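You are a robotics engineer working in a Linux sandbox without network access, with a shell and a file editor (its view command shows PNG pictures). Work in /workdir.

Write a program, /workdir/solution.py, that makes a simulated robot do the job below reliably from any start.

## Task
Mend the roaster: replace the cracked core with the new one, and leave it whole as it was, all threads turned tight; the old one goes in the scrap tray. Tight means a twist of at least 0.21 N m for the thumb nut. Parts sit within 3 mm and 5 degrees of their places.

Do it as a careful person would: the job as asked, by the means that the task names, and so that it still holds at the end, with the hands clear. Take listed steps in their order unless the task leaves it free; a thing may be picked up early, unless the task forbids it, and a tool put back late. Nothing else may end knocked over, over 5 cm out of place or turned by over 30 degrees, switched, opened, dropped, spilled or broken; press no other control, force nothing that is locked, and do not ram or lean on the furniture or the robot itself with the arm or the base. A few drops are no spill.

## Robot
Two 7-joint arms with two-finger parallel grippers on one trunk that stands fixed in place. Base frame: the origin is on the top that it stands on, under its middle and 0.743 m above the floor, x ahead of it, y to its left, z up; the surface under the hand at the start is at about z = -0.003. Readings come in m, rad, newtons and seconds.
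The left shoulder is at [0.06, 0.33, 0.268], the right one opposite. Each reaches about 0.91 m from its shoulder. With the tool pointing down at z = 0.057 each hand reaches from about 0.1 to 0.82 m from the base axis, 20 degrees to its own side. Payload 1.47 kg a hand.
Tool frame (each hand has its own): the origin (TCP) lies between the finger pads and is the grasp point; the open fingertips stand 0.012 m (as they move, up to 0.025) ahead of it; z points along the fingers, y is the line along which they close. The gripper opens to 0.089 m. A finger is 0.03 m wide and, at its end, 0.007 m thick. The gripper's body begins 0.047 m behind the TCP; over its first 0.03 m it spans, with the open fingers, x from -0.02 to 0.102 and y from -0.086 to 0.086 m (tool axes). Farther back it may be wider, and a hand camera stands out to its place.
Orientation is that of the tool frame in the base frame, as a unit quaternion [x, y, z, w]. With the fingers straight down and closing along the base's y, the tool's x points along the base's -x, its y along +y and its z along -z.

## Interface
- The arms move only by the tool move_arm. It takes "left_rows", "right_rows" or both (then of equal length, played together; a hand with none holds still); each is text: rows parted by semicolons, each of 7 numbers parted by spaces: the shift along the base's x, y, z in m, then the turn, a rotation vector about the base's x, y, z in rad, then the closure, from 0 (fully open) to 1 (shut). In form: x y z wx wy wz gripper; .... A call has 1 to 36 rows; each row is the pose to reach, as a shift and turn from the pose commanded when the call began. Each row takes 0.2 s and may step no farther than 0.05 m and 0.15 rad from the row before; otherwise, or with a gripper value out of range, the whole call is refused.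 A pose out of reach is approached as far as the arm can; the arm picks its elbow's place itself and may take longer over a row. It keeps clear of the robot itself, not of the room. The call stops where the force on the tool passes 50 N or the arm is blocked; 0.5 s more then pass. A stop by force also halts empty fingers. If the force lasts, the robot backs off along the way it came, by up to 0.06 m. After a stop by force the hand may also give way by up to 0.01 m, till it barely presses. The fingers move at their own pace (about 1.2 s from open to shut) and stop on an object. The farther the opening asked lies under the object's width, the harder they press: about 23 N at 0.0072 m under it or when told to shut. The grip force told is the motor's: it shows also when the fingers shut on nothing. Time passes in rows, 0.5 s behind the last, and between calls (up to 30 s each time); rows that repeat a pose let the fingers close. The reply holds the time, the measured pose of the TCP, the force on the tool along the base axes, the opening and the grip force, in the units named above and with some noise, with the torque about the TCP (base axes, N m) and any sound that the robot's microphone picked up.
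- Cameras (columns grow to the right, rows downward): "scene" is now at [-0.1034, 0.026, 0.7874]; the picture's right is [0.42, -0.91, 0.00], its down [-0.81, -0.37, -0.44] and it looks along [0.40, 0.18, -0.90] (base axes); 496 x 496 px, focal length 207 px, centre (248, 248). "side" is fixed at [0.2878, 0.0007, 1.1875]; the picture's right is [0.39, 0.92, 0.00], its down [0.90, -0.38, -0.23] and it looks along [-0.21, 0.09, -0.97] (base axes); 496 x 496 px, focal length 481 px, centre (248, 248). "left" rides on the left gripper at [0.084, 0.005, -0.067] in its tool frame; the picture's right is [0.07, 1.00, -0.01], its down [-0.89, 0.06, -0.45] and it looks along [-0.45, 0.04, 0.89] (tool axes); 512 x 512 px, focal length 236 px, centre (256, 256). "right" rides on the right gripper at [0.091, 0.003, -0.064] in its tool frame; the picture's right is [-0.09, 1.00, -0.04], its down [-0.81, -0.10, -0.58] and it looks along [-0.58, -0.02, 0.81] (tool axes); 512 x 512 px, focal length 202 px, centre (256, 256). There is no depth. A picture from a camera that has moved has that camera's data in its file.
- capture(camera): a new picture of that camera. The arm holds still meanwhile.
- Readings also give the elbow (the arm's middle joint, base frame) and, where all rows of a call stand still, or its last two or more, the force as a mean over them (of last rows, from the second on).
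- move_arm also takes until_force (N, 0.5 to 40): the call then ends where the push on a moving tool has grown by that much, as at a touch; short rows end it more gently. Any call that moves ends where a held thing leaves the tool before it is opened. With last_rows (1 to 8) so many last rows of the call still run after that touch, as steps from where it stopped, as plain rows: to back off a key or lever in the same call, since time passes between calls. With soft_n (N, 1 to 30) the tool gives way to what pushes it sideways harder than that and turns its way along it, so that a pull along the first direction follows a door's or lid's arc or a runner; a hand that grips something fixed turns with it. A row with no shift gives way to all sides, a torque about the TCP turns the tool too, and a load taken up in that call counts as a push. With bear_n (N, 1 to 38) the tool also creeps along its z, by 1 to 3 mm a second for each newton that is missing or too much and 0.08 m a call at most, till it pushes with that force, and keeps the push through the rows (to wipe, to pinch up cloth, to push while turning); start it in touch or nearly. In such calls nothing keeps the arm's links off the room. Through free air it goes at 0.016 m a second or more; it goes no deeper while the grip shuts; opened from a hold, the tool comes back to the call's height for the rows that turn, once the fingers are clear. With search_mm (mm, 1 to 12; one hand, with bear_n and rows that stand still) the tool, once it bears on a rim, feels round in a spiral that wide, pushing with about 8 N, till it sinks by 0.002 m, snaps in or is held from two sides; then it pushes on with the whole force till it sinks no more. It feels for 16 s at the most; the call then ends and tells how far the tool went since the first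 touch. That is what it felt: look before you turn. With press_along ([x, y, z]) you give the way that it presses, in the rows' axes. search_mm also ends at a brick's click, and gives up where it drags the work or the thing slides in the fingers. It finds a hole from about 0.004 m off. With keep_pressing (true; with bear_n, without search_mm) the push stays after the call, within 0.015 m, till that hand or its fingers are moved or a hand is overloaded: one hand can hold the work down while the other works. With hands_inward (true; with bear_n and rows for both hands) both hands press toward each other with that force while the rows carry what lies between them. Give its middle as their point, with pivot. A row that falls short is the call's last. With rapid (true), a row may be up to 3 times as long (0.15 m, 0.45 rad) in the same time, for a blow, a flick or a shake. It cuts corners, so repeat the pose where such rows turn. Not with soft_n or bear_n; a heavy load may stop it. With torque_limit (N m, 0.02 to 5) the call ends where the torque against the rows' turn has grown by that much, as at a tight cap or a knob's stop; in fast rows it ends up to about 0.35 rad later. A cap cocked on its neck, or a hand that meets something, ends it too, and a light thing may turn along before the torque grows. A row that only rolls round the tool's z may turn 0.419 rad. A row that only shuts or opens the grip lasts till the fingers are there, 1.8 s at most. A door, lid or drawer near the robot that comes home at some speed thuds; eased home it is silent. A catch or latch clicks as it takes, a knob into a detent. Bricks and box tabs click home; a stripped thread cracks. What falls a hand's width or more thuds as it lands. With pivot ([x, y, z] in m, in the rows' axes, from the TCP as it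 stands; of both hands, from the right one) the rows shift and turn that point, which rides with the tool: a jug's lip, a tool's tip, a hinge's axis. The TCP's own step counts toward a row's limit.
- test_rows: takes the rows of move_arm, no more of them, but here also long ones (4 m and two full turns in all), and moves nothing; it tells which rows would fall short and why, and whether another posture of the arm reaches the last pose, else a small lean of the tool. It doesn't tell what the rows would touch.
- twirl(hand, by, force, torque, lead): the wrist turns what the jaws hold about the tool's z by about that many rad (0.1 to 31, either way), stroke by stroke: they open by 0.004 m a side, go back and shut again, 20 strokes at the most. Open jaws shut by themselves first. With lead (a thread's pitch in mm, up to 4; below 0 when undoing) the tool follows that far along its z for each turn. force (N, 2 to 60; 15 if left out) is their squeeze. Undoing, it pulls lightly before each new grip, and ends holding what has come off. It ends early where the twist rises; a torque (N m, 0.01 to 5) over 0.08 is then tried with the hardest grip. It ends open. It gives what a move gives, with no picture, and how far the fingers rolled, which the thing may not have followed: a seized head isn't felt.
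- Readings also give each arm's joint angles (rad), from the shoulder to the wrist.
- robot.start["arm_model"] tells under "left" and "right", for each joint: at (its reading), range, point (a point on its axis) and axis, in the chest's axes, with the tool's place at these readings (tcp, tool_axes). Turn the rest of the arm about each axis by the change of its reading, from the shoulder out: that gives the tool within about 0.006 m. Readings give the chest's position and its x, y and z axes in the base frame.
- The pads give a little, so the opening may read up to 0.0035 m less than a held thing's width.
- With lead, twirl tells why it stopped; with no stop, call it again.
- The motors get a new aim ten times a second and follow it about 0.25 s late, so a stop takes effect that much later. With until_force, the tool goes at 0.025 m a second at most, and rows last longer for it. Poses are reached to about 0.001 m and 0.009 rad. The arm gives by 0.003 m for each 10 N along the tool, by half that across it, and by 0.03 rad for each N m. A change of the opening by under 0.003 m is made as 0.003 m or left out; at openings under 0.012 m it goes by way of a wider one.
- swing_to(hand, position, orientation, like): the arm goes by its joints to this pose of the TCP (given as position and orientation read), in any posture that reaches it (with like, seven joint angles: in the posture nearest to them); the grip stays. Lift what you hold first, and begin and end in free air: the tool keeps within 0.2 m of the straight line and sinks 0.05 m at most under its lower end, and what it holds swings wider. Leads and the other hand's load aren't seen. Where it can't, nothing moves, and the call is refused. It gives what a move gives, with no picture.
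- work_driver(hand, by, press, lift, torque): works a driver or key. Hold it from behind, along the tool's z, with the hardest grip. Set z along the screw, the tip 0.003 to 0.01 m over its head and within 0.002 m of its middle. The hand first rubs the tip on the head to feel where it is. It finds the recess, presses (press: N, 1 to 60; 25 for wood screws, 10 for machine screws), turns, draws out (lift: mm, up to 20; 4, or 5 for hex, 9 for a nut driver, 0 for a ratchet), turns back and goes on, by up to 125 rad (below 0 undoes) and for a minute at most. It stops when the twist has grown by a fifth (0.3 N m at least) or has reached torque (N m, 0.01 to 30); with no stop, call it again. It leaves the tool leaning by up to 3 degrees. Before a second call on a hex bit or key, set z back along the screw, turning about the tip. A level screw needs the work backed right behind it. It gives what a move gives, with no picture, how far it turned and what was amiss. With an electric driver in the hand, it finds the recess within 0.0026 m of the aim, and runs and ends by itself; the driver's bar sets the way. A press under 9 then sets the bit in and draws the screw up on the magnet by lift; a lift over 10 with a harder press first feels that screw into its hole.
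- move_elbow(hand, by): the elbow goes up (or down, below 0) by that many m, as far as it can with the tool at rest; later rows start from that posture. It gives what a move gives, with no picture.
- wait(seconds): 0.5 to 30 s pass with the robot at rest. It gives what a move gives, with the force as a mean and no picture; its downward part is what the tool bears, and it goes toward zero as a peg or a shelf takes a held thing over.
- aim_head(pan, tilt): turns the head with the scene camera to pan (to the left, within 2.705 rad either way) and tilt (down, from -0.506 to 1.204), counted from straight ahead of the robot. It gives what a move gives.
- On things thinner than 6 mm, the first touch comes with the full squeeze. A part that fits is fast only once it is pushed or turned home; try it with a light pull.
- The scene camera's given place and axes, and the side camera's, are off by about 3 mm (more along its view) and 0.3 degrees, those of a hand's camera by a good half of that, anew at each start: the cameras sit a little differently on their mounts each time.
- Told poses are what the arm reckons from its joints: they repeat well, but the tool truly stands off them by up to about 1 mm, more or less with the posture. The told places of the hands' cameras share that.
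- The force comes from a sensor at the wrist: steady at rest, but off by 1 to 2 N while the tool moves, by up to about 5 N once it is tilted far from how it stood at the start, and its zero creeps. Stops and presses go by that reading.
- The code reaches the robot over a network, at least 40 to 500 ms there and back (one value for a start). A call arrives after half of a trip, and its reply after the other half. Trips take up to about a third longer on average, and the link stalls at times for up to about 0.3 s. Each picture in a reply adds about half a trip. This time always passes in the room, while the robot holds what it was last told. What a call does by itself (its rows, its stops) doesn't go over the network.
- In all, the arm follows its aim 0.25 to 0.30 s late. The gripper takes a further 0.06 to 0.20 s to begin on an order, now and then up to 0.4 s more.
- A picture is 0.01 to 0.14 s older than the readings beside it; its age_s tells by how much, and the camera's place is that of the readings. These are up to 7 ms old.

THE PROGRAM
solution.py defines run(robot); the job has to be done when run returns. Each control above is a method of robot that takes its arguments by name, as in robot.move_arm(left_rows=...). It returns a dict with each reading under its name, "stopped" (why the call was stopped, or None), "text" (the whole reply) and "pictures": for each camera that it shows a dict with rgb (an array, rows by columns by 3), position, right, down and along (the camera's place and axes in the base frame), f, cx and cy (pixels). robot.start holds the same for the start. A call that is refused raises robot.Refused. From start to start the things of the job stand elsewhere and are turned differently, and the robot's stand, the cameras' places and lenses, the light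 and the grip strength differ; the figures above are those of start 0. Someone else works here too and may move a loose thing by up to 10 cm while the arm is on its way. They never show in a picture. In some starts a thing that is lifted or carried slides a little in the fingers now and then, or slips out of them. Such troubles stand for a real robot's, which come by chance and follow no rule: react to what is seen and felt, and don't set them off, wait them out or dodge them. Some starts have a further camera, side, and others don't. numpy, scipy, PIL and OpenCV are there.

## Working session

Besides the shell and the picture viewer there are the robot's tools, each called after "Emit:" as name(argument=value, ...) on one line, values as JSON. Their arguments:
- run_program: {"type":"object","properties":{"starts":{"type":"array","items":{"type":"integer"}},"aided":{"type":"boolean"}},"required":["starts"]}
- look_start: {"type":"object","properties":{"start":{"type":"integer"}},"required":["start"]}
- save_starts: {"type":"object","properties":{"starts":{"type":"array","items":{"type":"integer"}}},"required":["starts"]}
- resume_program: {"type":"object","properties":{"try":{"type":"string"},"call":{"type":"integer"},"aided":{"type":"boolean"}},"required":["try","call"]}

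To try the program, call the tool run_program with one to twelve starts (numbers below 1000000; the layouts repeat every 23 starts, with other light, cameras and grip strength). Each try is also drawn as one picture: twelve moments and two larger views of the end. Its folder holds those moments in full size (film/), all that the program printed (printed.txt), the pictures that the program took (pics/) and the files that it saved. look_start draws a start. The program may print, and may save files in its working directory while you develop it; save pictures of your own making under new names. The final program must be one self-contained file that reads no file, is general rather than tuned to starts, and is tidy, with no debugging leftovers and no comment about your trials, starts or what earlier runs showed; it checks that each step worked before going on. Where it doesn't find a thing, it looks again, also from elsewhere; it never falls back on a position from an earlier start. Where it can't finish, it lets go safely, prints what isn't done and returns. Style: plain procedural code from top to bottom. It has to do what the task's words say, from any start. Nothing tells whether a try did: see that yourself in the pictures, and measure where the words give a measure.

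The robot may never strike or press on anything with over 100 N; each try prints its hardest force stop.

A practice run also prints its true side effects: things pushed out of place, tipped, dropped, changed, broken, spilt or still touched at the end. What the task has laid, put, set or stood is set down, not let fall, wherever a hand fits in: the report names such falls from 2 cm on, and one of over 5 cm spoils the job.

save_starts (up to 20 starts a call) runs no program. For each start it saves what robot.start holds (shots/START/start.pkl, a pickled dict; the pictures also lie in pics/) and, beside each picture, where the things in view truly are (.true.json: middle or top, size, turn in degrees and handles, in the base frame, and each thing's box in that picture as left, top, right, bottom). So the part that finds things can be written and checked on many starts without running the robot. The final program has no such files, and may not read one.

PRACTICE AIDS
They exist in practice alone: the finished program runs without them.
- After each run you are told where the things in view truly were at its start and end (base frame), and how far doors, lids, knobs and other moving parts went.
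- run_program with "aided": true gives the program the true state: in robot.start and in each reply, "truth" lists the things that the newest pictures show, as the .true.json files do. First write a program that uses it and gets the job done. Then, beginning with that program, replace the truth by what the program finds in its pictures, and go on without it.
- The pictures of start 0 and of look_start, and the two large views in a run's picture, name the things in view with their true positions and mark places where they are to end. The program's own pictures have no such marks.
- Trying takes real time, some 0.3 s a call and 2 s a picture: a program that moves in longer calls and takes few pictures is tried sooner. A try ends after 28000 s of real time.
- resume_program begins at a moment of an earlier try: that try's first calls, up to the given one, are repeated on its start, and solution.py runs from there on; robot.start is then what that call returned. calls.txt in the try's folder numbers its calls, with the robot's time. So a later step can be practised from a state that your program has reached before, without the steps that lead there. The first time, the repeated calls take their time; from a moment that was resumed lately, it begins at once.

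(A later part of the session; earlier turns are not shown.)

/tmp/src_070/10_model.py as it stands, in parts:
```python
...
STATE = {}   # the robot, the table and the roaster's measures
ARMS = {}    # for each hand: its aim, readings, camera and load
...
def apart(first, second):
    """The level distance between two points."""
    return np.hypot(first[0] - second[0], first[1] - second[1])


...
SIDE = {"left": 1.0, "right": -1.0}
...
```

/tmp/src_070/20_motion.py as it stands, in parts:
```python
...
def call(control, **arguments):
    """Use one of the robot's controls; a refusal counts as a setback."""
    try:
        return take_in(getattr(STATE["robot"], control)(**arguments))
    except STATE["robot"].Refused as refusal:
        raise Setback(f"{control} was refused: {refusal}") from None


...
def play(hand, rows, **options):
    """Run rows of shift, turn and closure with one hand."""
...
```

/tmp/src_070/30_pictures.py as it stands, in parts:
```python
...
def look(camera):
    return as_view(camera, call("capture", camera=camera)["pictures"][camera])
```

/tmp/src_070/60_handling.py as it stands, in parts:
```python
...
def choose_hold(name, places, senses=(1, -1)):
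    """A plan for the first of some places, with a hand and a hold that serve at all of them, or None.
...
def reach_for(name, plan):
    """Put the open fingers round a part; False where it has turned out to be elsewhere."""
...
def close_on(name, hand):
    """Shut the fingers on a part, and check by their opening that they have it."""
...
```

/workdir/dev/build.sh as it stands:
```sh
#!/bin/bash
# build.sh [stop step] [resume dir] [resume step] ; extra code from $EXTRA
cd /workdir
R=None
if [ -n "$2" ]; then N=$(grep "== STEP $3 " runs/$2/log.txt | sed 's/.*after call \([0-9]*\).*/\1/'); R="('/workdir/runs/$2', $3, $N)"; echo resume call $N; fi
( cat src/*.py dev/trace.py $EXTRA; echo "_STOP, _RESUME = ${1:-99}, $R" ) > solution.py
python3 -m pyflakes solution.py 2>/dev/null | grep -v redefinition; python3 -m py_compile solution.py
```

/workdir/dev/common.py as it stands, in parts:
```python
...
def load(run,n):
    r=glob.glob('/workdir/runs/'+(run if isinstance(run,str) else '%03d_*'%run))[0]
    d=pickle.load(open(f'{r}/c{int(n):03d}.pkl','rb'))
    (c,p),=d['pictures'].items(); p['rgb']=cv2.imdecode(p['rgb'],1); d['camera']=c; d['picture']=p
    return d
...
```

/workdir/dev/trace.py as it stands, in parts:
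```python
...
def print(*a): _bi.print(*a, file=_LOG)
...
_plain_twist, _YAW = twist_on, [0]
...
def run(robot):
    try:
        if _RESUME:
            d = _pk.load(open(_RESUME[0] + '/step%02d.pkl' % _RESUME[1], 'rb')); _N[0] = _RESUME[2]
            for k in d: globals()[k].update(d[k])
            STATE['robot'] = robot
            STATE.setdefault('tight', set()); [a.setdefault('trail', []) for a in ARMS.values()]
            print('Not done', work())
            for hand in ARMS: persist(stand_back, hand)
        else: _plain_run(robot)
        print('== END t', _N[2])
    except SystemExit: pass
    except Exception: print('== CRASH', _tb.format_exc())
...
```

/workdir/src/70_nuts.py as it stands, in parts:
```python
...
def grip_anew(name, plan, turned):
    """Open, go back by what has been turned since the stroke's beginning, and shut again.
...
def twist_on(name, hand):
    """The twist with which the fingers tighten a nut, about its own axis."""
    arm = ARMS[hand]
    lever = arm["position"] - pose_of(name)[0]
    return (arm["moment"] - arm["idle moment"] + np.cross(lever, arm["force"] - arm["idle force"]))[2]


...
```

Emit:
run_program(starts=[180,181,183,184,186,187,188,189,190,191,192,193])

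```text
start 180: the program ran to its end; ended at 855 s after 643 calls; force stops 0; side effects: none; picture: runs/070_start180/film.png
truly, at the start (base frame, m): roaster base middle [0.185, -0.119, 0.081], turned -107.0 degrees; new core middle [0.039, 0.171, 0.053], turned -131.0 degrees; roaster jacket middle [0.19, -0.121, 0.1], turned -107.0 degrees; clamp yoke middle [0.19, -0.121, 0.153], turned -107.0 degrees; roaster lid middle [0.19, -0.121, 0.188], turned -107.0 degrees; thumb nut middle [0.21, -0.053, 0.166], turned -107.0 degrees; thumb nut middle [0.17, -0.188, 0.166], turned -107.0 degrees; scrap tray top [0.156, -0.528, -0.002], turned -75.0 degrees; leaflet middle [0.467, -0.215, 0.129], turned -78.0 degrees; wire basket middle [0.477, 0.273, 0.053], turned -88.0 degrees
truly, at the end (base frame, m): roaster base middle [0.184, -0.12, 0.081], turned -106.0 degrees; new core middle [0.19, -0.121, 0.082], turned -147.0 degrees; roaster jacket middle [0.19, -0.121, 0.1], turned -84.0 degrees; clamp yoke middle [0.19, -0.122, 0.153], turned -107.0 degrees; roaster lid middle [0.19, -0.12, 0.188], turned 122.0 degrees; thumb nut middle [0.21, -0.054, 0.166], turned -111.0 degrees; thumb nut middle [0.17, -0.189, 0.166], turned 92.0 degrees; cracked core middle [0.156, -0.528, 0.057], turned -82.0 degrees; scrap tray top [0.156, -0.528, -0.002], turned -75.0 degrees; scrap tray middle [0.156, -0.528, 0.008], turned -75.0 degrees; leaflet middle [0.467, -0.215, 0.129], turned -78.0 degrees
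The first nut has taken a twist of 0.34 N m.
The second nut has taken a twist of 0.28 N m.
Done: the roaster is mended.

start 181: the program ran to its end; ended at 1288 s after 804 calls; force stops 0; side effects: none; picture: runs/070_start181/film.png
truly, at the start (base frame, m): roaster base middle [0.18, 0.146, 0.085], turned -85.0 degrees; new core middle [0.137, 0.46, 0.058], turned -90.0 degrees; roaster jacket middle [0.185, 0.147, 0.104], turned -85.0 degrees; clamp yoke middle [0.185, 0.147, 0.156], turned -85.0 degrees; roaster lid middle [0.185, 0.147, 0.19], turned -85.0 degrees; thumb nut middle [0.179, 0.216, 0.168], turned -85.0 degrees; thumb nut middle [0.191, 0.078, 0.168], turned -85.0 degrees; scrap tray top [0.203, -0.19, 0.003], turned -101.0 degrees; leaflet middle [0.494, 0.109, 0.136], turned -105.0 degrees; wire basket middle [0.531, 0.622, 0.058], turned -94.0 degrees
truly, at the end (base frame, m): roaster base middle [0.18, 0.147, 0.085], turned -86.0 degrees; new core middle [0.185, 0.147, 0.086], turned 146.0 degrees; roaster jacket middle [0.186, 0.146, 0.104], turned -63.0 degrees; clamp yoke middle [0.185, 0.146, 0.156], turned -86.0 degrees; roaster lid middle [0.186, 0.147, 0.19], turned 164.0 degrees; thumb nut middle [0.181, 0.216, 0.168], turned -122.0 degrees; thumb nut middle [0.191, 0.078, 0.168], turned 86.0 degrees; cracked core middle [0.204, -0.191, 0.062], turned 172.0 degrees; scrap tray top [0.203, -0.19, 0.003], turned -101.0 degrees; scrap tray middle [0.203, -0.19, 0.015], turned -101.0 degrees; wire basket middle [0.531, 0.622, 0.058], turned -94.0 degrees; leaflet middle [0.494, 0.109, 0.136], turned -105.0 degrees
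The first nut has taken a twist of 0.29 N m.
The second nut has taken a twist of 0.31 N m.
Done: the roaster is mended.

start 183: the program ran to its end; ended at 931 s after 670 calls; force stops 0; side effects: none; picture: runs/070_start183/film.png
truly, at the start (base frame, m): roaster base middle [0.219, -0.112, 0.087], turned -46.0 degrees; new core middle [0.146, 0.097, 0.059], turned -77.0 degrees; roaster jacket middle [0.223, -0.108, 0.106], turned -46.0 degrees; clamp yoke middle [0.223, -0.108, 0.159], turned -46.0 degrees; roaster lid middle [0.223, -0.108, 0.195], turned -46.0 degrees; thumb nut middle [0.174, -0.057, 0.172], turned -46.0 degrees; thumb nut middle [0.272, -0.159, 0.172], turned -46.0 degrees; scrap tray top [0.266, -0.541, 0.003], turned -74.0 degrees; leaflet middle [0.512, -0.207, 0.124], turned -91.0 degrees; scrap tray middle [0.266, -0.541, 0.015], turned -74.0 degrees
truly, at the end (base frame, m): roaster base middle [0.218, -0.112, 0.087], turned -45.0 degrees; new core middle [0.223, -0.108, 0.087], turned -87.0 degrees; roaster jacket middle [0.222, -0.108, 0.106], turned 0.0 degrees; clamp yoke middle [0.222, -0.108, 0.159], turned -46.0 degrees; roaster lid middle [0.222, -0.108, 0.195], turned 21.0 degrees; thumb nut middle [0.172, -0.058, 0.172], turned -1.0 degrees; thumb nut middle [0.272, -0.159, 0.172], turned 95.0 degrees; cracked core middle [0.267, -0.539, 0.063], turned -158.0 degrees; scrap tray top [0.266, -0.541, 0.003], turned -74.0 degrees; scrap tray middle [0.266, -0.541, 0.015], turned -74.0 degrees
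The first nut has taken a twist of 0.28 N m.
The second nut has taken a twist of 0.26 N m.
Done: the roaster is mended.

start 184: the program ran to its end; ended at 1217 s after 803 calls; force stops 0; side effects: none; picture: runs/070_start184/film.png
truly, at the start (base frame, m): roaster base middle [0.147, 0.15, 0.088], turned -96.0 degrees; new core middle [0.096, 0.563, 0.059], turned -75.0 degrees; roaster jacket middle [0.153, 0.15, 0.108], turned -96.0 degrees; clamp yoke middle [0.153, 0.15, 0.162], turned -96.0 degrees; roaster lid middle [0.153, 0.15, 0.199], turned -96.0 degrees; thumb nut middle [0.16, 0.222, 0.176], turned -96.0 degrees; thumb nut middle [0.145, 0.077, 0.176], turned -96.0 degrees; scrap tray top [0.058, -0.176, 0.001], turned -108.0 degrees; wire basket middle [0.533, 0.542, 0.053], turned -100.0 degrees; leaflet middle [0.433, 0.104, 0.131], turned -103.0 degrees
truly, at the end (base frame, m): roaster base middle [0.146, 0.149, 0.088], turned -95.0 degrees; new core middle [0.152, 0.149, 0.088], turned 144.0 degrees; roaster jacket middle [0.152, 0.148, 0.108], turned -73.0 degrees; clamp yoke middle [0.152, 0.148, 0.162], turned -95.0 degrees; roaster lid middle [0.151, 0.149, 0.199], turned 152.0 degrees; thumb nut middle [0.158, 0.222, 0.176], turned -10.0 degrees; thumb nut middle [0.145, 0.076, 0.175], turned -62.0 degrees; cracked core middle [0.06, -0.177, 0.063], turned -149.0 degrees; scrap tray top [0.058, -0.176, 0.001], turned -108.0 degrees; scrap tray middle [0.058, -0.176, 0.012], turned -108.0 degrees; leaflet middle [0.433, 0.104, 0.131], turned -103.0 degrees
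The first nut has taken a twist of 0.35 N m.
The second nut has taken a twist of 0.29 N m.
Done: the roaster is mended.

start 186: the program ran to its end; ended at 931 s after 702 calls; force stops 0; side effects: none; picture: runs/070_start186/film.png
truly, at the start (base frame, m): roaster base middle [0.173, -0.145, 0.084], turned -78.0 degrees; new core middle [-0.012, 0.139, 0.056], turned -69.0 degrees; roaster jacket middle [0.179, -0.144, 0.103], turned -78.0 degrees; clamp yoke middle [0.179, -0.144, 0.155], turned -78.0 degrees; roaster lid middle [0.179, -0.144, 0.19], turned -78.0 degrees; thumb nut middle [0.164, -0.075, 0.168], turned -78.0 degrees; thumb nut middle [0.194, -0.212, 0.168], turned -78.0 degrees; scrap tray top [0.215, -0.467, 0.001], turned -89.0 degrees; leaflet middle [0.413, -0.057, 0.119], turned -71.0 degrees; scrap tray middle [0.215, -0.467, 0.013], turned -89.0 degrees
truly, at the end (base frame, m): roaster base middle [0.173, -0.145, 0.084], turned -78.0 degrees; new core middle [0.179, -0.144, 0.084], turned -103.0 degrees; roaster jacket middle [0.178, -0.144, 0.103], turned -11.0 degrees; clamp yoke middle [0.179, -0.144, 0.155], turned -78.0 degrees; roaster lid middle [0.178, -0.144, 0.19], turned -11.0 degrees; thumb nut middle [0.164, -0.075, 0.168], turned -31.0 degrees; thumb nut middle [0.194, -0.213, 0.168], turned -66.0 degrees; cracked core middle [0.216, -0.467, 0.06], turned -119.0 degrees; scrap tray top [0.215, -0.467, 0.001], turned -89.0 degrees; scrap tray middle [0.215, -0.467, 0.013], turned -89.0 degrees; leaflet middle [0.413, -0.057, 0.119], turned -71.0 degrees
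The first nut has taken a twist of 0.33 N m.
The second nut has taken a twist of 0.31 N m.
Done: the roaster is mended.

start 187: the program ran to its end; ended at 914 s after 658 calls; force stops 0; side effects: none; picture: runs/070_start187/film.png
truly, at the start (base frame, m): roaster base middle [0.187, -0.129, 0.091], turned -65.0 degrees; new core middle [0.052, 0.123, 0.061], turned -75.0 degrees; roaster jacket middle [0.193, -0.127, 0.111], turned -65.0 degrees; clamp yoke middle [0.193, -0.127, 0.167], turned -65.0 degrees; roaster lid middle [0.193, -0.127, 0.205], turned -65.0 degrees; thumb nut middle [0.16, -0.059, 0.181], turned -65.0 degrees; thumb nut middle [0.225, -0.194, 0.181], turned -65.0 degrees; scrap tray top [0.157, -0.508, 0.001], turned -80.0 degrees; leaflet middle [0.451, -0.252, 0.122], turned -97.0 degrees
truly, at the end (base frame, m): roaster base middle [0.187, -0.129, 0.091], turned -64.0 degrees; new core middle [0.192, -0.127, 0.091], turned -156.0 degrees; roaster jacket middle [0.192, -0.126, 0.111], turned 9.0 degrees; clamp yoke middle [0.192, -0.127, 0.167], turned -64.0 degrees; roaster lid middle [0.193, -0.126, 0.205], turned -84.0 degrees; thumb nut middle [0.16, -0.059, 0.181], turned 115.0 degrees; thumb nut middle [0.225, -0.194, 0.181], turned 122.0 degrees; cracked core middle [0.159, -0.508, 0.064], turned -114.0 degrees; scrap tray top [0.157, -0.508, 0.001], turned -80.0 degrees; scrap tray middle [0.157, -0.508, 0.011], turned -80.0 degrees; leaflet middle [0.451, -0.252, 0.122], turned -97.0 degrees; wire basket middle [0.492, 0.238, 0.061], turned -105.0 degrees
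The first nut has taken a twist of 0.36 N m.
The second nut has taken a twist of 0.35 N m.
Done: the roaster is mended.

start 188: the program ran to its end; ended at 1170 s after 816 calls; force stops 0; side effects: none; picture: runs/070_start188/film.png
truly, at the start (base frame, m): roaster base middle [0.176, -0.102, 0.086], turned -81.0 degrees; new core middle [0.105, 0.211, 0.056], turned -91.0 degrees; roaster jacket middle [0.182, -0.101, 0.106], turned -81.0 degrees; clamp yoke middle [0.182, -0.101, 0.162], turned -81.0 degrees; roaster lid middle [0.182, -0.101, 0.199], turned -81.0 degrees; thumb nut middle [0.17, -0.027, 0.176], turned -81.0 degrees; thumb nut middle [0.193, -0.174, 0.176], turned -81.0 degrees; scrap tray top [0.153, -0.509, -0.002], turned -103.0 degrees; leaflet middle [0.463, -0.097, 0.129], turned -92.0 degrees
truly, at the end (base frame, m): roaster base middle [0.177, -0.103, 0.086], turned -80.0 degrees; new core middle [0.183, -0.101, 0.087], turned 46.0 degrees; roaster jacket middle [0.184, -0.101, 0.106], turned -33.0 degrees; clamp yoke middle [0.184, -0.101, 0.162], turned -80.0 degrees; roaster lid middle [0.183, -0.103, 0.199], turned -169.0 degrees; thumb nut middle [0.171, -0.028, 0.176], turned 45.0 degrees; thumb nut middle [0.196, -0.175, 0.176], turned 122.0 degrees; cracked core middle [0.153, -0.508, 0.061], turned -93.0 degrees; scrap tray top [0.153, -0.509, -0.002], turned -103.0 degrees; scrap tray middle [0.153, -0.509, 0.009], turned -103.0 degrees
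Setback: the left arm was stopped (left hand): the held thing left the tool; the commanded pose is now the measured one.
Setback: the right arm was stopped in row 5 (right hand): the held thing left the tool; the commanded pose is now the measured one.
The first nut has taken a twist of 0.38 N m.
The second nut has taken a twist of 0.33 N m.
Done: the roaster is mended.

start 189: the program ran to its end; ended at 2167 s after 1529 calls; force stops 0; side effects: none; picture: runs/070_start189/film.png
truly, at the start (base frame, m): roaster base middle [0.113, -0.139, 0.081], turned -86.0 degrees; new core middle [0.167, 0.149, 0.054], turned -41.0 degrees; roaster jacket middle [0.118, -0.139, 0.1], turned -86.0 degrees; clamp yoke middle [0.118, -0.139, 0.153], turned -86.0 degrees; roaster lid middle [0.118, -0.139, 0.187], turned -86.0 degrees; thumb nut middle [0.113, -0.069, 0.165], turned -86.0 degrees; thumb nut middle [0.123, -0.208, 0.165], turned -86.0 degrees; scrap tray top [0.252, -0.493, -0.001], turned -80.0 degrees; leaflet middle [0.515, -0.052, 0.129], turned -79.0 degrees; scrap tray middle [0.252, -0.493, 0.01], turned -80.0 degrees
truly, at the end (base frame, m): roaster base middle [0.112, -0.139, 0.081], turned -87.0 degrees; new core middle [0.118, -0.138, 0.082], turned 80.0 degrees; roaster jacket middle [0.118, -0.138, 0.1], turned -58.0 degrees; clamp yoke middle [0.118, -0.138, 0.152], turned -87.0 degrees; roaster lid middle [0.119, -0.138, 0.187], turned 118.0 degrees; thumb nut middle [0.113, -0.069, 0.165], turned -70.0 degrees; thumb nut middle [0.122, -0.208, 0.165], turned 63.0 degrees; cracked core middle [0.253, -0.49, 0.058], turned 116.0 degrees; scrap tray top [0.252, -0.493, -0.001], turned -80.0 degrees; scrap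 tray middle [0.252, -0.493, 0.01], turned -80.0 degrees
Setback: the first nut does not come tight on the yoke.
Setback: the first nut does not come tight on the yoke.
Setback: the first nut does not come tight on the yoke.
The first nut has taken a twist of 0.26 N m.
The second nut has taken a twist of 0.25 N m.
Done: the roaster is mended.

start 190: the program ran to its end; ended at 932 s after 628 calls; force stops 0; side effects: none; picture: runs/070_start190/film.png
truly, at the start (base frame, m): roaster base middle [0.189, 0.13, 0.079], turned -83.0 degrees; new core middle [0.179, 0.522, 0.051], turned -91.0 degrees; roaster jacket middle [0.195, 0.131, 0.098], turned -83.0 degrees; clamp yoke middle [0.195, 0.131, 0.151], turned -83.0 degrees; roaster lid middle [0.195, 0.131, 0.186], turned -83.0 degrees; thumb nut middle [0.186, 0.201, 0.163], turned -83.0 degrees; thumb nut middle [0.204, 0.061, 0.163], turned -83.0 degrees; scrap tray top [0.178, -0.165, -0.005], turned -98.0 degrees; leaflet middle [0.51, 0.136, 0.125], turned -102.0 degrees
truly, at the end (base frame, m): roaster base middle [0.189, 0.131, 0.079], turned -83.0 degrees; new core middle [0.195, 0.131, 0.079], turned -127.0 degrees; roaster jacket middle [0.195, 0.132, 0.098], turned -169.0 degrees; clamp yoke middle [0.194, 0.132, 0.151], turned -83.0 degrees; roaster lid middle [0.195, 0.132, 0.186], turned -80.0 degrees; thumb nut middle [0.186, 0.201, 0.163], turned -36.0 degrees; thumb nut middle [0.203, 0.062, 0.164], turned 8.0 degrees; cracked core middle [0.179, -0.165, 0.055], turned -81.0 degrees; scrap tray top [0.178, -0.165, -0.005], turned -98.0 degrees; scrap tray middle [0.178, -0.165, 0.006], turned -98.0 degrees; leaflet middle [0.51, 0.136, 0.125], turned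 -102.0 degrees
The first nut has taken a twist of 0.36 N m.
The second nut has taken a twist of 0.34 N m.
Done: the roaster is mended.

start 191: the program ran to its end; ended at 1086 s after 746 calls; force stops 0; side effects: none; picture: runs/070_start191/film.png
truly, at the start (base frame, m): roaster base middle [0.19, -0.113, 0.092], turned -72.0 degrees; new core middle [0.054, 0.166, 0.06], turned -109.0 degrees; roaster jacket middle [0.196, -0.111, 0.114], turned -72.0 degrees; clamp yoke middle [0.196, -0.111, 0.173], turned -72.0 degrees; roaster lid middle [0.196, -0.111, 0.213], turned -72.0 degrees; thumb nut middle [0.172, -0.035, 0.188], turned -72.0 degrees; thumb nut middle [0.22, -0.187, 0.188], turned -72.0 degrees; scrap tray top [0.184, -0.518, -0.003], turned -71.0 degrees; scrap tray middle [0.184, -0.518, 0.009], turned -71.0 degrees; leaflet middle [0.482, -0.132, 0.125], turned -91.0 degrees
truly, at the end (base frame, m): roaster base middle [0.19, -0.113, 0.092], turned -73.0 degrees; new core middle [0.195, -0.111, 0.093], turned -163.0 degrees; roaster jacket middle [0.195, -0.112, 0.114], turned -28.0 degrees; clamp yoke middle [0.196, -0.112, 0.173], turned -72.0 degrees; roaster lid middle [0.196, -0.111, 0.213], turned 152.0 degrees; thumb nut middle [0.172, -0.035, 0.188], turned -118.0 degrees; thumb nut middle [0.219, -0.188, 0.188], turned -129.0 degrees; cracked core middle [0.186, -0.516, 0.065], turned -112.0 degrees; scrap tray middle [0.184, -0.518, 0.009], turned -71.0 degrees; leaflet middle [0.483, -0.131, 0.125], turned -90.0 degrees
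Setback: the right arm finds no clear route to the new core.
Setback: the left arm was stopped (left hand): the held thing left the tool; the commanded pose is now the measured one.
The first nut has taken a twist of 0.39 N m.
The second nut has taken a twist of 0.35 N m.
Done: the roaster is mended.

start 192: the program ran to its end; ended at 1029 s after 810 calls; force stops 0; side effects: none; picture: runs/070_start192/film.png
truly, at the start (base frame, m): roaster base middle [0.173, 0.16, 0.082], turned -99.0 degrees; new core middle [0.273, 0.468, 0.054], turned -72.0 degrees; roaster jacket middle [0.179, 0.159, 0.101], turned -99.0 degrees; clamp yoke middle [0.179, 0.159, 0.155], turned -99.0 degrees; roaster lid middle [0.179, 0.159, 0.191], turned -99.0 degrees; thumb nut middle [0.19, 0.23, 0.168], turned -99.0 degrees; thumb nut middle [0.168, 0.089, 0.168], turned -99.0 degrees; scrap tray top [0.134, -0.18, -0.003], turned -117.0 degrees; leaflet middle [0.39, 0.016, 0.126], turned -100.0 degrees
truly, at the end (base frame, m): roaster base middle [0.173, 0.16, 0.082], turned -99.0 degrees; new core middle [0.178, 0.159, 0.083], turned -149.0 degrees; roaster jacket middle [0.179, 0.158, 0.101], turned -99.0 degrees; clamp yoke middle [0.179, 0.159, 0.155], turned -99.0 degrees; roaster lid middle [0.18, 0.158, 0.191], turned 126.0 degrees; thumb nut middle [0.189, 0.23, 0.168], turned -35.0 degrees; thumb nut middle [0.168, 0.089, 0.168], turned 66.0 degrees; cracked core middle [0.133, -0.18, 0.058], turned -111.0 degrees; scrap tray top [0.134, -0.18, -0.003], turned -117.0 degrees; scrap tray middle [0.134, -0.18, 0.009], turned -117.0 degrees; wire basket middle [0.611, 0.508, 0.057], turned -86.0 degrees; leaflet middle [0.39, 0.016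, 0.126], turned -100.0 degrees
The first nut has taken a twist of 0.30 N m.
The second nut has taken a twist of 0.29 N m.
Done: the roaster is mended.

start 193: the program ran to its end; ended at 1013 s after 755 calls; force stops 0; side effects: none; picture: runs/070_start193/film.png
truly, at the start (base frame, m): roaster base middle [0.15, -0.15, 0.087], turned -73.0 degrees; new core middle [0.042, 0.188, 0.058], turned -93.0 degrees; roaster jacket middle [0.156, -0.148, 0.107], turned -73.0 degrees; clamp yoke middle [0.156, -0.148, 0.162], turned -73.0 degrees; roaster lid middle [0.156, -0.148, 0.198], turned -73.0 degrees; thumb nut middle [0.134, -0.078, 0.175], turned -73.0 degrees; thumb nut middle [0.178, -0.218, 0.175], turned -73.0 degrees; scrap tray top [0.235, -0.477, 0.0], turned -96.0 degrees; leaflet middle [0.443, -0.205, 0.13], turned -89.0 degrees; scrap tray middle [0.235, -0.477, 0.012], turned -96.0 degrees
truly, at the end (base frame, m): roaster base middle [0.15, -0.15, 0.087], turned -73.0 degrees; new core middle [0.155, -0.148, 0.087], turned 97.0 degrees; roaster jacket middle [0.156, -0.147, 0.107], turned -96.0 degrees; clamp yoke middle [0.155, -0.148, 0.162], turned -73.0 degrees; roaster lid middle [0.156, -0.147, 0.198], turned -6.0 degrees; thumb nut middle [0.134, -0.078, 0.175], turned -53.0 degrees; thumb nut middle [0.176, -0.218, 0.175], turned 26.0 degrees; cracked core middle [0.235, -0.477, 0.062], turned -136.0 degrees; scrap tray top [0.235, -0.477, 0.0], turned -96.0 degrees; scrap tray middle [0.235, -0.477, 0.012], turned -96.0 degrees; wire basket middle [0.439, 0.338, 0.056], turned -82.0 degrees; leaflet middle [0.443, -0.205, 0.13], turned -89.0 degrees
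The first nut has taken a twist of 0.37 N m.
The second nut has taken a twist of 0.34 N m.
Done: the roaster is mended.
```

```bash
cd /workdir && sed -i "s/STATE.setdefault('tight', set())/STATE['tight'] = dict(STATE['tight']) if isinstance(STATE['tight'], dict) else {n: 0.0 for n in STATE['tight']}/" dev/trace.py && dev/build.sh
```

```text
(no output)
```

Emit:
run_program(starts=[189], aided=true)

```text
start 189: the program ran to its end; ended at 1686 s after 1093 calls; force stops 0; side effects: none; picture: runs/071_start189/film.png
truly, at the start (base frame, m): roaster base middle [0.113, -0.139, 0.081], turned -86.0 degrees; new core middle [0.167, 0.149, 0.054], turned -41.0 degrees; roaster jacket middle [0.118, -0.139, 0.1], turned -86.0 degrees; clamp yoke middle [0.118, -0.139, 0.153], turned -86.0 degrees; roaster lid middle [0.118, -0.139, 0.187], turned -86.0 degrees; thumb nut middle [0.113, -0.069, 0.165], turned -86.0 degrees; thumb nut middle [0.123, -0.208, 0.165], turned -86.0 degrees; scrap tray top [0.252, -0.493, -0.001], turned -80.0 degrees; leaflet middle [0.515, -0.052, 0.129], turned -79.0 degrees; scrap tray middle [0.252, -0.493, 0.01], turned -80.0 degrees
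truly, at the end (base frame, m): roaster base middle [0.113, -0.139, 0.081], turned -88.0 degrees; new core middle [0.119, -0.139, 0.082], turned -47.0 degrees; roaster jacket middle [0.119, -0.138, 0.1], turned -83.0 degrees; clamp yoke middle [0.119, -0.139, 0.152], turned -88.0 degrees; roaster lid middle [0.12, -0.138, 0.187], turned -128.0 degrees; thumb nut middle [0.116, -0.069, 0.165], turned -13.0 degrees; thumb nut middle [0.122, -0.208, 0.165], turned -17.0 degrees; cracked core middle [0.253, -0.49, 0.058], turned -171.0 degrees; scrap tray top [0.252, -0.493, -0.001], turned -80.0 degrees; scrap tray middle [0.252, -0.493, 0.01], turned -80.0 degrees
```

```bash
cd /workdir; cp /tmp/clean_070.py solution.py; awk '/== STEP 1[2345] /{on=1; printf "\n%s %s (%s): ",$4,$5,$9} on&&/plan .* seated/{printf "\n   <%s lean %s stroke %s> ",$2,$7,$9} on&&/twist /{printf "%d ",$2*100+.5} on&&/Setback/{printf "SETBACK "}' runs/071_start189/log.txt | cut -c1-700; tail -4 runs/071_start189/log.txt | cut -c1-150; awk '/== STEP 14 /{on=1} /== STEP 15/{on=0} on' runs/071_start189/log.txt | grep -v -E "captu|twist|fit" | cut -c1-110 | head -32; echo; for d in runs/06[239]_*; do [ -f $d/log.txt ] && echo -n "$(awk '/== STEP 14 /{on=1} /== STEP 15/{on=0} on' $d/log.txt | grep -o -E 'g0.02[0-9]*/[0-9]+' | cut -d/ -f2 | sort -n | tail -3 | head -1):$(awk '/== STEP 12 /{on=1} on&&/twist /{print $2}' $d/log.txt | sort -n | tail -5 | head -1) "; done | tr ' ' '\n' | sort -n | tr '\n' ' '
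```

```text
first nut (631): 
   <right lean 0.32 stroke -2.1> 0 3 4 8 6 9 9 7 1 3 16 21 20 21 23 16 10 14 10 11 8 5 5 17 24 26 20 20 15 13 11 8 5 5 -1 3 16 22 19 13 12 11 9 6 6 -1 9 20 22 17 17 14 15 14 9 10 8 -1 0 11 19 20 16 17 14 11 8 7 6 5 17 20 21 18 15 18 15 12 11 9 6 1 9 20 22 16 16 12 9 13 9 7 2 15 24 22 22 18 
second nut (770): 
   <right lean 0.00 stroke -5.2> 18 12 12 9 7 4 -2 14 22 21 18 13 8 8 8 7 3 9 16 22 23 13 15 17 15 11 10 6 3 0 11 21 20 17 14 12 11 9 6 4 2 12 23 24 15 9 17 15 12 8 5 6 1 12 18 26 19 18 14 13 10 8 5 1 13 20 24 16 14 19 18 14 11 7 6 1 9 14 22 22 19 16 13 11 7 4 0 10 18 26 24 17 
first nut (890): 
   <right lean 0.32 stroke -2.1> 19 17 15 11 8 8 6 0 13 21 23 20 19 16 13 11 9 1 5 15 22 22 22 20 16 13 9 4 10 6 2 3 16 22 21 18 12 11 7 8 6 2 11 19 23 9 21 19 13 13 9 5 5 2 0 13 17 22 19 13 12 9 9 2 2 1 18 21 20 22 19 14 12 8 7 4 0 0 12 14 16 19 7 15 12 11 10 6 3 17 22 20 18 20 14 15 14 8 7 6 1 10 19 24 22 15 17 16 12 11 6 3 12 24 26 
lid seated (t): SETBACK 
   <right lean 0.00 stroke -0.0> 0 0 
The first nut has taken a twist of 0.24 N m.
The second nut has taken a twist of 0.26 N m.
Done: the roaster is mended.
== END t 1686.0
== STEP 14 first nut tight after call 890 t 1426.2 scale 0.9576 table -0.0056
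  plan right seated room 0.009 lean 0.32 stroke -2.1 [0.122,-0.209,0.158]
#891 1431.4 swing r cpu2.9 [0.1176,-0.2019,0.2387] y2.09 F[1.,0.6,-0.9] Mz-0.05 g0.0381/0 q[1.21,-1.07,0.19,2.
#893 1433.0 move_ r [0.1174,-0.2009,0.2153] y2.10 F[0.9,0.4,-1.1] Mz-0.04 g0.0381/0   
#895 1434.8 move_ r [0.1175,-0.2008,0.2156] y2.10 F[0.7,0.3,-1.] Mz-0.04 g0.0381/0   
#896 1437.0 move_ r [0.1177,-0.2008,0.1888] y2.10 F[1.,0.7,-0.9] Mz-0.06 g0.0381/0 until=3.0  
#897 1438.5 move_ r [0.1178,-0.2008,0.1889] y2.10 F[1.3,0.9,-0.8] Mz-0.05 g0.025/20   
#898 1439.5 move_ r [0.1181,-0.2006,0.1888] y2.05 F[1.9,0.9,-0.7] Mz0.14 g0.0253/20   
#899 1440.5 move_ r [0.1185,-0.2002,0.189] y2.00 F[1.5,1.1,-0.1] Mz0.12 g0.0253/20   
#900 1441.6 move_ r [0.1189,-0.1999,0.189] y1.95 F[2.,1.2,-0.7] Mz0.1 g0.0253/20   
#901 1442.6 move_ r [0.1193,-0.1998,0.1892] y1.90 F[2.,0.6,-0.7] Mz0.06 g0.0253/20   
#902 1443.7 move_ r [0.1197,-0.1997,0.1892] y1.85 F[2.1,0.7,-0.6] Mz0.03 g0.0253/20   
#903 1444.7 move_ r [0.1201,-0.1995,0.1889] y1.80 F[2.5,1.5,-0.7] Mz0.03 g0.0253/20   
#904 1445.8 move_ r [0.1208,-0.1998,0.1887] y1.75 F[1.2,0.3,-0.7] Mz0.0 g0.0253/20   
#905 1446.8 move_ r [0.1212,-0.1998,0.1887] y1.69 F[1.7,0.1,-0.6] Mz-0.05 g0.025/20   
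#906 1447.9 move_ r [0.1215,-0.1995,0.189] y1.65 F[2.,1.,-0.7] Mz0.08 g0.0243/20   
#907 1448.9 move_ r [0.1219,-0.1994,0.189] y1.60 F[2.2,0.7,-0.7] Mz0.16 g0.025/20   
#908 1450.0 move_ r [0.1222,-0.1996,0.1889] y1.56 F[-1.4,-0.2,0.] Mz0.15 g0.025/20   
#909 1451.0 move_ r [0.1226,-0.1997,0.1889] y1.50 F[1.8,0.1,-0.4] Mz0.15 g0.0253/20   
#910 1452.0 move_ r [0.1234,-0.1999,0.1889] y1.46 F[2.3,0.3,-0.5] Mz0.14 g0.0253/20   
#911 1453.1 move_ r [0.1239,-0.1998,0.1888] y1.40 F[2.5,0.4,-0.1] Mz0.11 g0.0253/20   
#912 1454.1 move_ r [0.1243,-0.1997,0.1888] y1.35 F[1.9,-0.3,-0.3] Mz0.08 g0.0253/20   
#913 1455.2 move_ r [0.1246,-0.2,0.1888] y1.30 F[2.3,0.3,-0.2] Mz0.06 g0.0253/20   
#914 1456.2 move_ r [0.1251,-0.2001,0.1888] y1.25 F[1.,-0.7,0.] Mz0.03 g0.0253/20   
#915 1458.1 move_ r [0.1254,-0.2005,0.1889] y1.20 F[1.9,-0.3,-0.3] Mz-0.04 g0.0253/20   
#916 1459.1 move_ r [0.1256,-0.2007,0.189] y1.15 F[-2.5,1.2,-0.2] Mz-0.04 g0.025/20   
#917 1460.2 move_ r [0.1259,-0.201,0.1891] y1.10 F[1.2,0.1,0.] Mz0.09 g0.0243/20   
#918 1461.2 move_ r [0.1263,-0.2012,0.1892] y1.06 F[2.2,-0.2,0.2] Mz0.17 g0.025/20   
#919 1462.3 move_ r [0.1266,-0.2015,0.1894] y1.01 F[1.8,-0.2,-0.3] Mz0.17 g0.025/20   
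#920 1463.3 move_ r [0.1268,-0.2018,0.1894] y0.95 F[1.2,0.3,0.] Mz0.16 g0.0253/20   
#921 1465.6 move_ r [0.1272,-0.2014,0.1886] y0.94 F[0.7,-0.1,-0.3] Mz-0.02 g0.0346/0   
#922 1468.2 move_ r [0.1181,-0.2009,0.1888] y2.09 F[1.1,0.5,-1.] Mz-0.05 g0.0346/0   

: 22:0.29 23:0.25 23:0.29 23:0.32 24:0.30 24:0.33 24:0.34 25:0.29 25:0.31 25:0.34 27:0.33 28:0.27 28:0.28 28:0.28 28:0.29 28:0.29 28:0.30 28:0.31 28:0.32 28:0.32 28:0.32 28:0.32 28:0.33 28:0.33 28:0.33 28:0.34 28:0.34 28:0.34 28:0.34 28:0.35 28:0.35 28:0.36 28:0.36 28:0.36 28:0.36 
```

```bash
cd /workdir && for f in runs/0*/log.txt; do s=${f#*start}; echo "${s%/*} $(grep -o -E 'g0.0(2[0-9]*)/[0-9]+' $f | cut -d/ -f2 | sort -n | tail -2 | head -1)"; done | awk '$2>10' | sort -u -k1,1n | awk '{print $2}' | sort -n | uniq -c | tr '\n' ';'; echo; grep -l twirl runs/0*/calls.txt | head -5; ls dev/x_* | tr '\n' ' '; cat > dev/x_twist.py <<'E'
def work():
    name = "second nut"; _YAW[0] = 1
    call("wait", seconds=0.5)
    plan = choose_hold(name, ["seated"], [-1]); hand = plan["hand"]; arm = ARMS[hand]
    reach_for(name, plan); close_on(name, hand)
    def stroke(rate, angle, **o):
        n = int(round(angle / rate)); before = arm["joints"][6]
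        r = play(hand, [[0, 0, 0, 0, 0, -rate * (k + 1), 1] for k in range(n)], **o)
        turned = SIDE[hand] * (arm["joints"][6] - before)
        tw = twist_on(name, hand)
        grip_anew(name, plan, turned)
        yaw = [(t['yaw']) for t in STATE.get('truth', []) if t['name'] == 'thumb nut' and apart(t['centre'], arm['position']) < 0.04]
        base = [(t['yaw']) for t in STATE.get('truth', []) if t['name'] == 'roaster base']
        print(f"@@ rate {rate} {o} turned {turned:.2f} stopped {bool(r['stopped'])} rest {tw:.2f} nut {yaw} base {base}")
        return bool(r["stopped"])
    for rate, angle in ((0.04, 1.2), (0.14, 1.7), (0.41, 2.5)):
        for limit in (0.21, 0.24, 0.27, 0.3, 0.34, 0.38):
            if not stroke(rate, angle, torque_limit=limit): break
    r = call("twirl", hand=hand, by=1.5, force=60, torque=0.3, lead=1.0)
    print("@@", r["text"][:1500].replace("\n", " | "))
    look(hand); call("wait", seconds=0.5)
    print("@@", [(t['name'], t['yaw']) for t in STATE.get('truth', []) if 'yaw' in t])
    raise SystemExit
E
EXTRA=dev/x_twist.py dev/build.sh 99 071_start189 14
```

```text
      1 20;      2 21;      3 22;      3 23;      5 24;      8 25;      3 26;      1 27;     19 28;     65 29;
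runs/004_start2/calls.txt
runs/012_start2/calls.txt
runs/014_start0/calls.txt
runs/014_start13/calls.txt
runs/014_start17/calls.txt
dev/x_bare.py dev/x_drop.py dev/x_eng.py dev/x_guard.py dev/x_lay.py dev/x_nip.py dev/x_swing.py dev/x_sync.py resume call 890
```

Emit:
resume_program(try="071_start189", call=890, aided=true)

```text
start 189: the program ran to its end; ended at 1530 s after 57 calls; force stops 0; side effects: none; picture: runs/072_start189/film.png
truly, at the start (base frame, m): roaster base middle [0.113, -0.139, 0.081], turned -86.0 degrees; new core middle [0.167, 0.149, 0.054], turned -41.0 degrees; roaster jacket middle [0.118, -0.139, 0.1], turned -86.0 degrees; clamp yoke middle [0.118, -0.139, 0.153], turned -86.0 degrees; roaster lid middle [0.118, -0.139, 0.187], turned -86.0 degrees; thumb nut middle [0.113, -0.069, 0.165], turned -86.0 degrees; thumb nut middle [0.123, -0.208, 0.165], turned -86.0 degrees; scrap tray top [0.252, -0.493, -0.001], turned -80.0 degrees; leaflet middle [0.515, -0.052, 0.129], turned -79.0 degrees; scrap tray middle [0.252, -0.493, 0.01], turned -80.0 degrees
truly, at the end (base frame, m): roaster base middle [0.113, -0.139, 0.081], turned -88.0 degrees; new core middle [0.119, -0.139, 0.082], turned -47.0 degrees; roaster jacket middle [0.119, -0.138, 0.1], turned -83.0 degrees; clamp yoke middle [0.119, -0.139, 0.152], turned -88.0 degrees; roaster lid middle [0.044, 0.134, 0.012], turned -86.0 degrees; thumb nut middle [0.116, -0.069, 0.165], turned -17.0 degrees; thumb nut middle [0.122, -0.208, 0.165], turned -11.0 degrees; cracked core middle [0.253, -0.49, 0.058], turned -171.0 degrees; scrap tray top [0.252, -0.493, -0.001], turned -80.0 degrees; leaflet middle [0.515, -0.052, 0.129], turned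 -79.0 degrees
```

```bash
cd /workdir; cp /tmp/clean_070.py solution.py; grep "@@" runs/072_start189/log.txt | cut -c1-900; grep -E "torqu|twirl" runs/072_start189/log.txt | grep -v "@@" | cut -c1-330 | head -20; cat dev/x_nip.py | head -30
```

```text
@@ rate 0.04 {'torque_limit': 0.21} turned -0.01 stopped True rest 0.01 nut [-13.0] base [-88.0]
@@ rate 0.04 {'torque_limit': 0.24} turned -0.47 stopped True rest -0.09 nut [-13.0] base [-88.0]
@@ rate 0.04 {'torque_limit': 0.27} turned -0.88 stopped True rest -0.00 nut [-15.0] base [-88.0]
@@ rate 0.04 {'torque_limit': 0.3} turned -1.03 stopped False rest 0.02 nut [-16.0] base [-88.0]
@@ rate 0.14 {'torque_limit': 0.21} turned -0.61 stopped True rest -0.06 nut [-16.0] base [-88.0]
@@ rate 0.14 {'torque_limit': 0.24} turned -0.10 stopped True rest 0.02 nut [-16.0] base [-88.0]
@@ rate 0.14 {'torque_limit': 0.27} turned -1.43 stopped False rest 0.19 nut [-17.0] base [-88.0]
@@ rate 0.41 {'torque_limit': 0.21} turned -0.78 stopped True rest -0.04 nut [-17.0] base [-88.0]
@@ rate 0.41 {'torque_limit': 0.24} turned -2.07 stopped False rest 0.06 nut [-17.0] base [-88.0]
@@ t: 1527.9 | left_position: [0.4169, 0.1855, 0.4955] | left_orientation: [0.955, -0.297, -0.001, 0.0] | left_wrist_force: [0.4, 0.4, 0.7] | left_mean force: [0.17, 0.59, 0.76] | left_moment: [-0.04, 0.04, 0.03] | left_finger_gap: 0.0442 | left_grip_force: 0.0 | left_joint angles: [1.154, -0.204, -0.623, 1.421, -0.124, 1.887, -0.101] | left_elbow: [0.0809, 0.3579, 0.5641] | right_position: [0.1164, -0.0693, 0.1855] | right_orientation: [0.901, 0.434, 0.001, -0.002] | right_wrist_force: [0.3, 0.2, -0.3] | right_mean force: [0.56, 0.3, -0.54] | right_moment: [-0.03, 0.03, 0.01] | right_finger_gap: 0.0384 | right_grip_force: 0.0 | right_joint angles: [0.637, -0.871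, 0.646, 2.735, 0.518, 1.21, -0.005] | right_elbow: [-0.117, -0.4222, 0.4888] | chest position: [0.0001, 0.0001, 0.2679] | chest axes: [[1.0, 0.0, 0.0], [0.0, 1.0, 0.0], [0.0, 0.0, 1.0]] | head pan, tilt: [-0.002, 1.201] | finger
@@ [('roaster base', -88.0), ('new core', -47.0), ('roaster jacket', -83.0), ('clamp yoke', -88.0), ('roaster lid', -86.0), ('thumb nut', -17.0), ('thumb nut', -11.0), ('cracked core', -171.0), ('scrap tray', -80.0), ('leaflet', -79.0)]
#899 1439.4 move_ r [0.1167,-0.0689,0.1857] y-2.63 F[0.3,0.6,-0.1] Mz0.02 g0.025/20 NUT[(-13.0, 0.158)] torqu=0.21 TORQUE 
#904 1448.2 move_ r [0.1162,-0.0692,0.1852] y3.12 F[-0.1,-0.1,-0.4] Mz-0.08 g0.025/20 NUT[(-13.0, 0.158)] torqu=0.24 TORQUE 
#909 1460.7 move_ r [0.1165,-0.0691,0.186] y2.57 F[0.4,0.2,-0.3] Mz0.01 g0.025/20 NUT[(-15.0, 0.158)] torqu=0.27 TORQUE 
#914 1475.0 move_ r [0.1162,-0.0694,0.1845] y2.25 F[0.2,1.,-3.] Mz0.03 g0.0253/20 NUT[(-16.0, 0.158)] torqu=0.3  
#919 1483.3 move_ r [0.1156,-0.0685,0.1844] y2.56 F[0.9,0.4,-0.6] Mz-0.05 g0.025/20 NUT[(-16.0, 0.158)] torqu=0.21 TORQUE 
#924 1489.2 move_ r [0.1166,-0.0693,0.1862] y3.06 F[1.3,0.5,-0.1] Mz0.02 g0.025/20 NUT[(-16.0, 0.158)] torqu=0.24 TORQUE 
#929 1497.9 move_ r [0.1163,-0.0695,0.1858] y1.49 F[1.1,0.6,-0.5] Mz0.2 g0.025/20 NUT[(-16.0, 0.158)] torqu=0.27  
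#934 1504.4 move_ r [0.1165,-0.0693,0.1842] y2.00 F[0.7,0.3,-0.4] Mz-0.04 g0.025/20 NUT[(-17.0, 0.158)] torqu=0.21 TORQUE 
#939 1512.7 move_ r [0.1161,-0.0692,0.186] y0.32 F[-0.7,-0.6,-0.9] Mz0.07 g0.0253/20 NUT[(-17.0, 0.158)] torqu=0.24  
#945 1527.9 twirl r [0.1164,-0.0693,0.1855] y0.90 F[0.6,0.3,-0.5] Mz0.01 g0.0384/0 NUT[(-17.0, 0.158)] by=1.5 force=60 torqu=0.3 lead=1.0  {'fingers rolled': 1.501, 'strokes': 2}
_tn, _TOT = turn_nut, {}
def _peek(name, hand):
    r = _plain_call('capture', camera=hand); _N[0] += 1
    t = min([x for x in r['truth'] if x['name'] == 'thumb nut' and 'centre' in x], key=lambda x: apart(x['centre'], ARMS[hand]['position']))
    return t, [x['foot_top_z'] for x in r['truth'] if x['name'] == 'clamp yoke']
def turn_nut(name, plan, angle, press=0.0, **o):
    hand = plan['hand']
    if name not in _TOT: _TOT[name] = [1800, _peek(name, hand)[0]['yaw']]
    T = _TOT[name]
    n = int(abs(angle) / 0.3) + 1 if T[0] > 2390 and angle < 0 else 1
    total = 0.0
    for i in range(n):
        turned, stop = _tn(name, plan, angle / n, press / n, **o); total += turned
        t, y = _peek(name, hand); d = -np.degrees(turned); d += (T[1] - t['yaw'] - d + 180) % 360 - 180; T[:] = T[0] + d, t['yaw']
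        print('  XX', name[0], int(T[0]), y[0][1], round(_plain_twist(name, hand), 2))
        stop = stop or n > 1 and _plain_twist(name, hand) > 0.1
        if stop: break
    return total, stop
```

```bash
cd /workdir && cmp solution.py runs/070_start193/solution.py && echo "solution.py is the validated file"; cat src/*.py | cmp - solution.py; python3 - <<'E'
import glob,cv2,json,numpy as np
C={180:(.19,-.121),181:(.185,.147),183:(.223,-.108),184:(.152,.149),186:(.179,-.144),187:(.192,-.127),188:(.183,-.101),189:(.118,-.138),190:(.195,.131),191:(.195,-.111),192:(.178,.159),193:(.155,-.148)}
ims=[]
for s,c in C.items():
    fs=sorted(glob.glob(f'runs/070_start{s}/pics/*.png'),key=lambda f:int(f.split('/')[-1].split('_')[0]))
    p=json.load(open(fs[-3][:-4]+'.json')); A=np.array([p[k] for k in('right','down','along')]).T
    q=(np.array([*c,.13])-p['position'])@A; u,v=np.clip(q[:2]/q[2]*p['f']+256,130,382).astype(int)
    a=cv2.imread(fs[-3])[v-130:v+130,u-130:u+130]; b=cv2.resize(cv2.imread(fs[-1])[:420,46:466],(260,260),interpolation=cv2.INTER_AREA)
    im=np.hstack([a,b]); cv2.putText(im,str(s),(4,20),0,.7,(0,255,255),2); ims.append(im)
cv2.imwrite('pics/m.png',np.vstack([np.hstack(ims[i:i+3]) for i in range(0,12,3)]))
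E
```

```text
solution.py is the validated file
```

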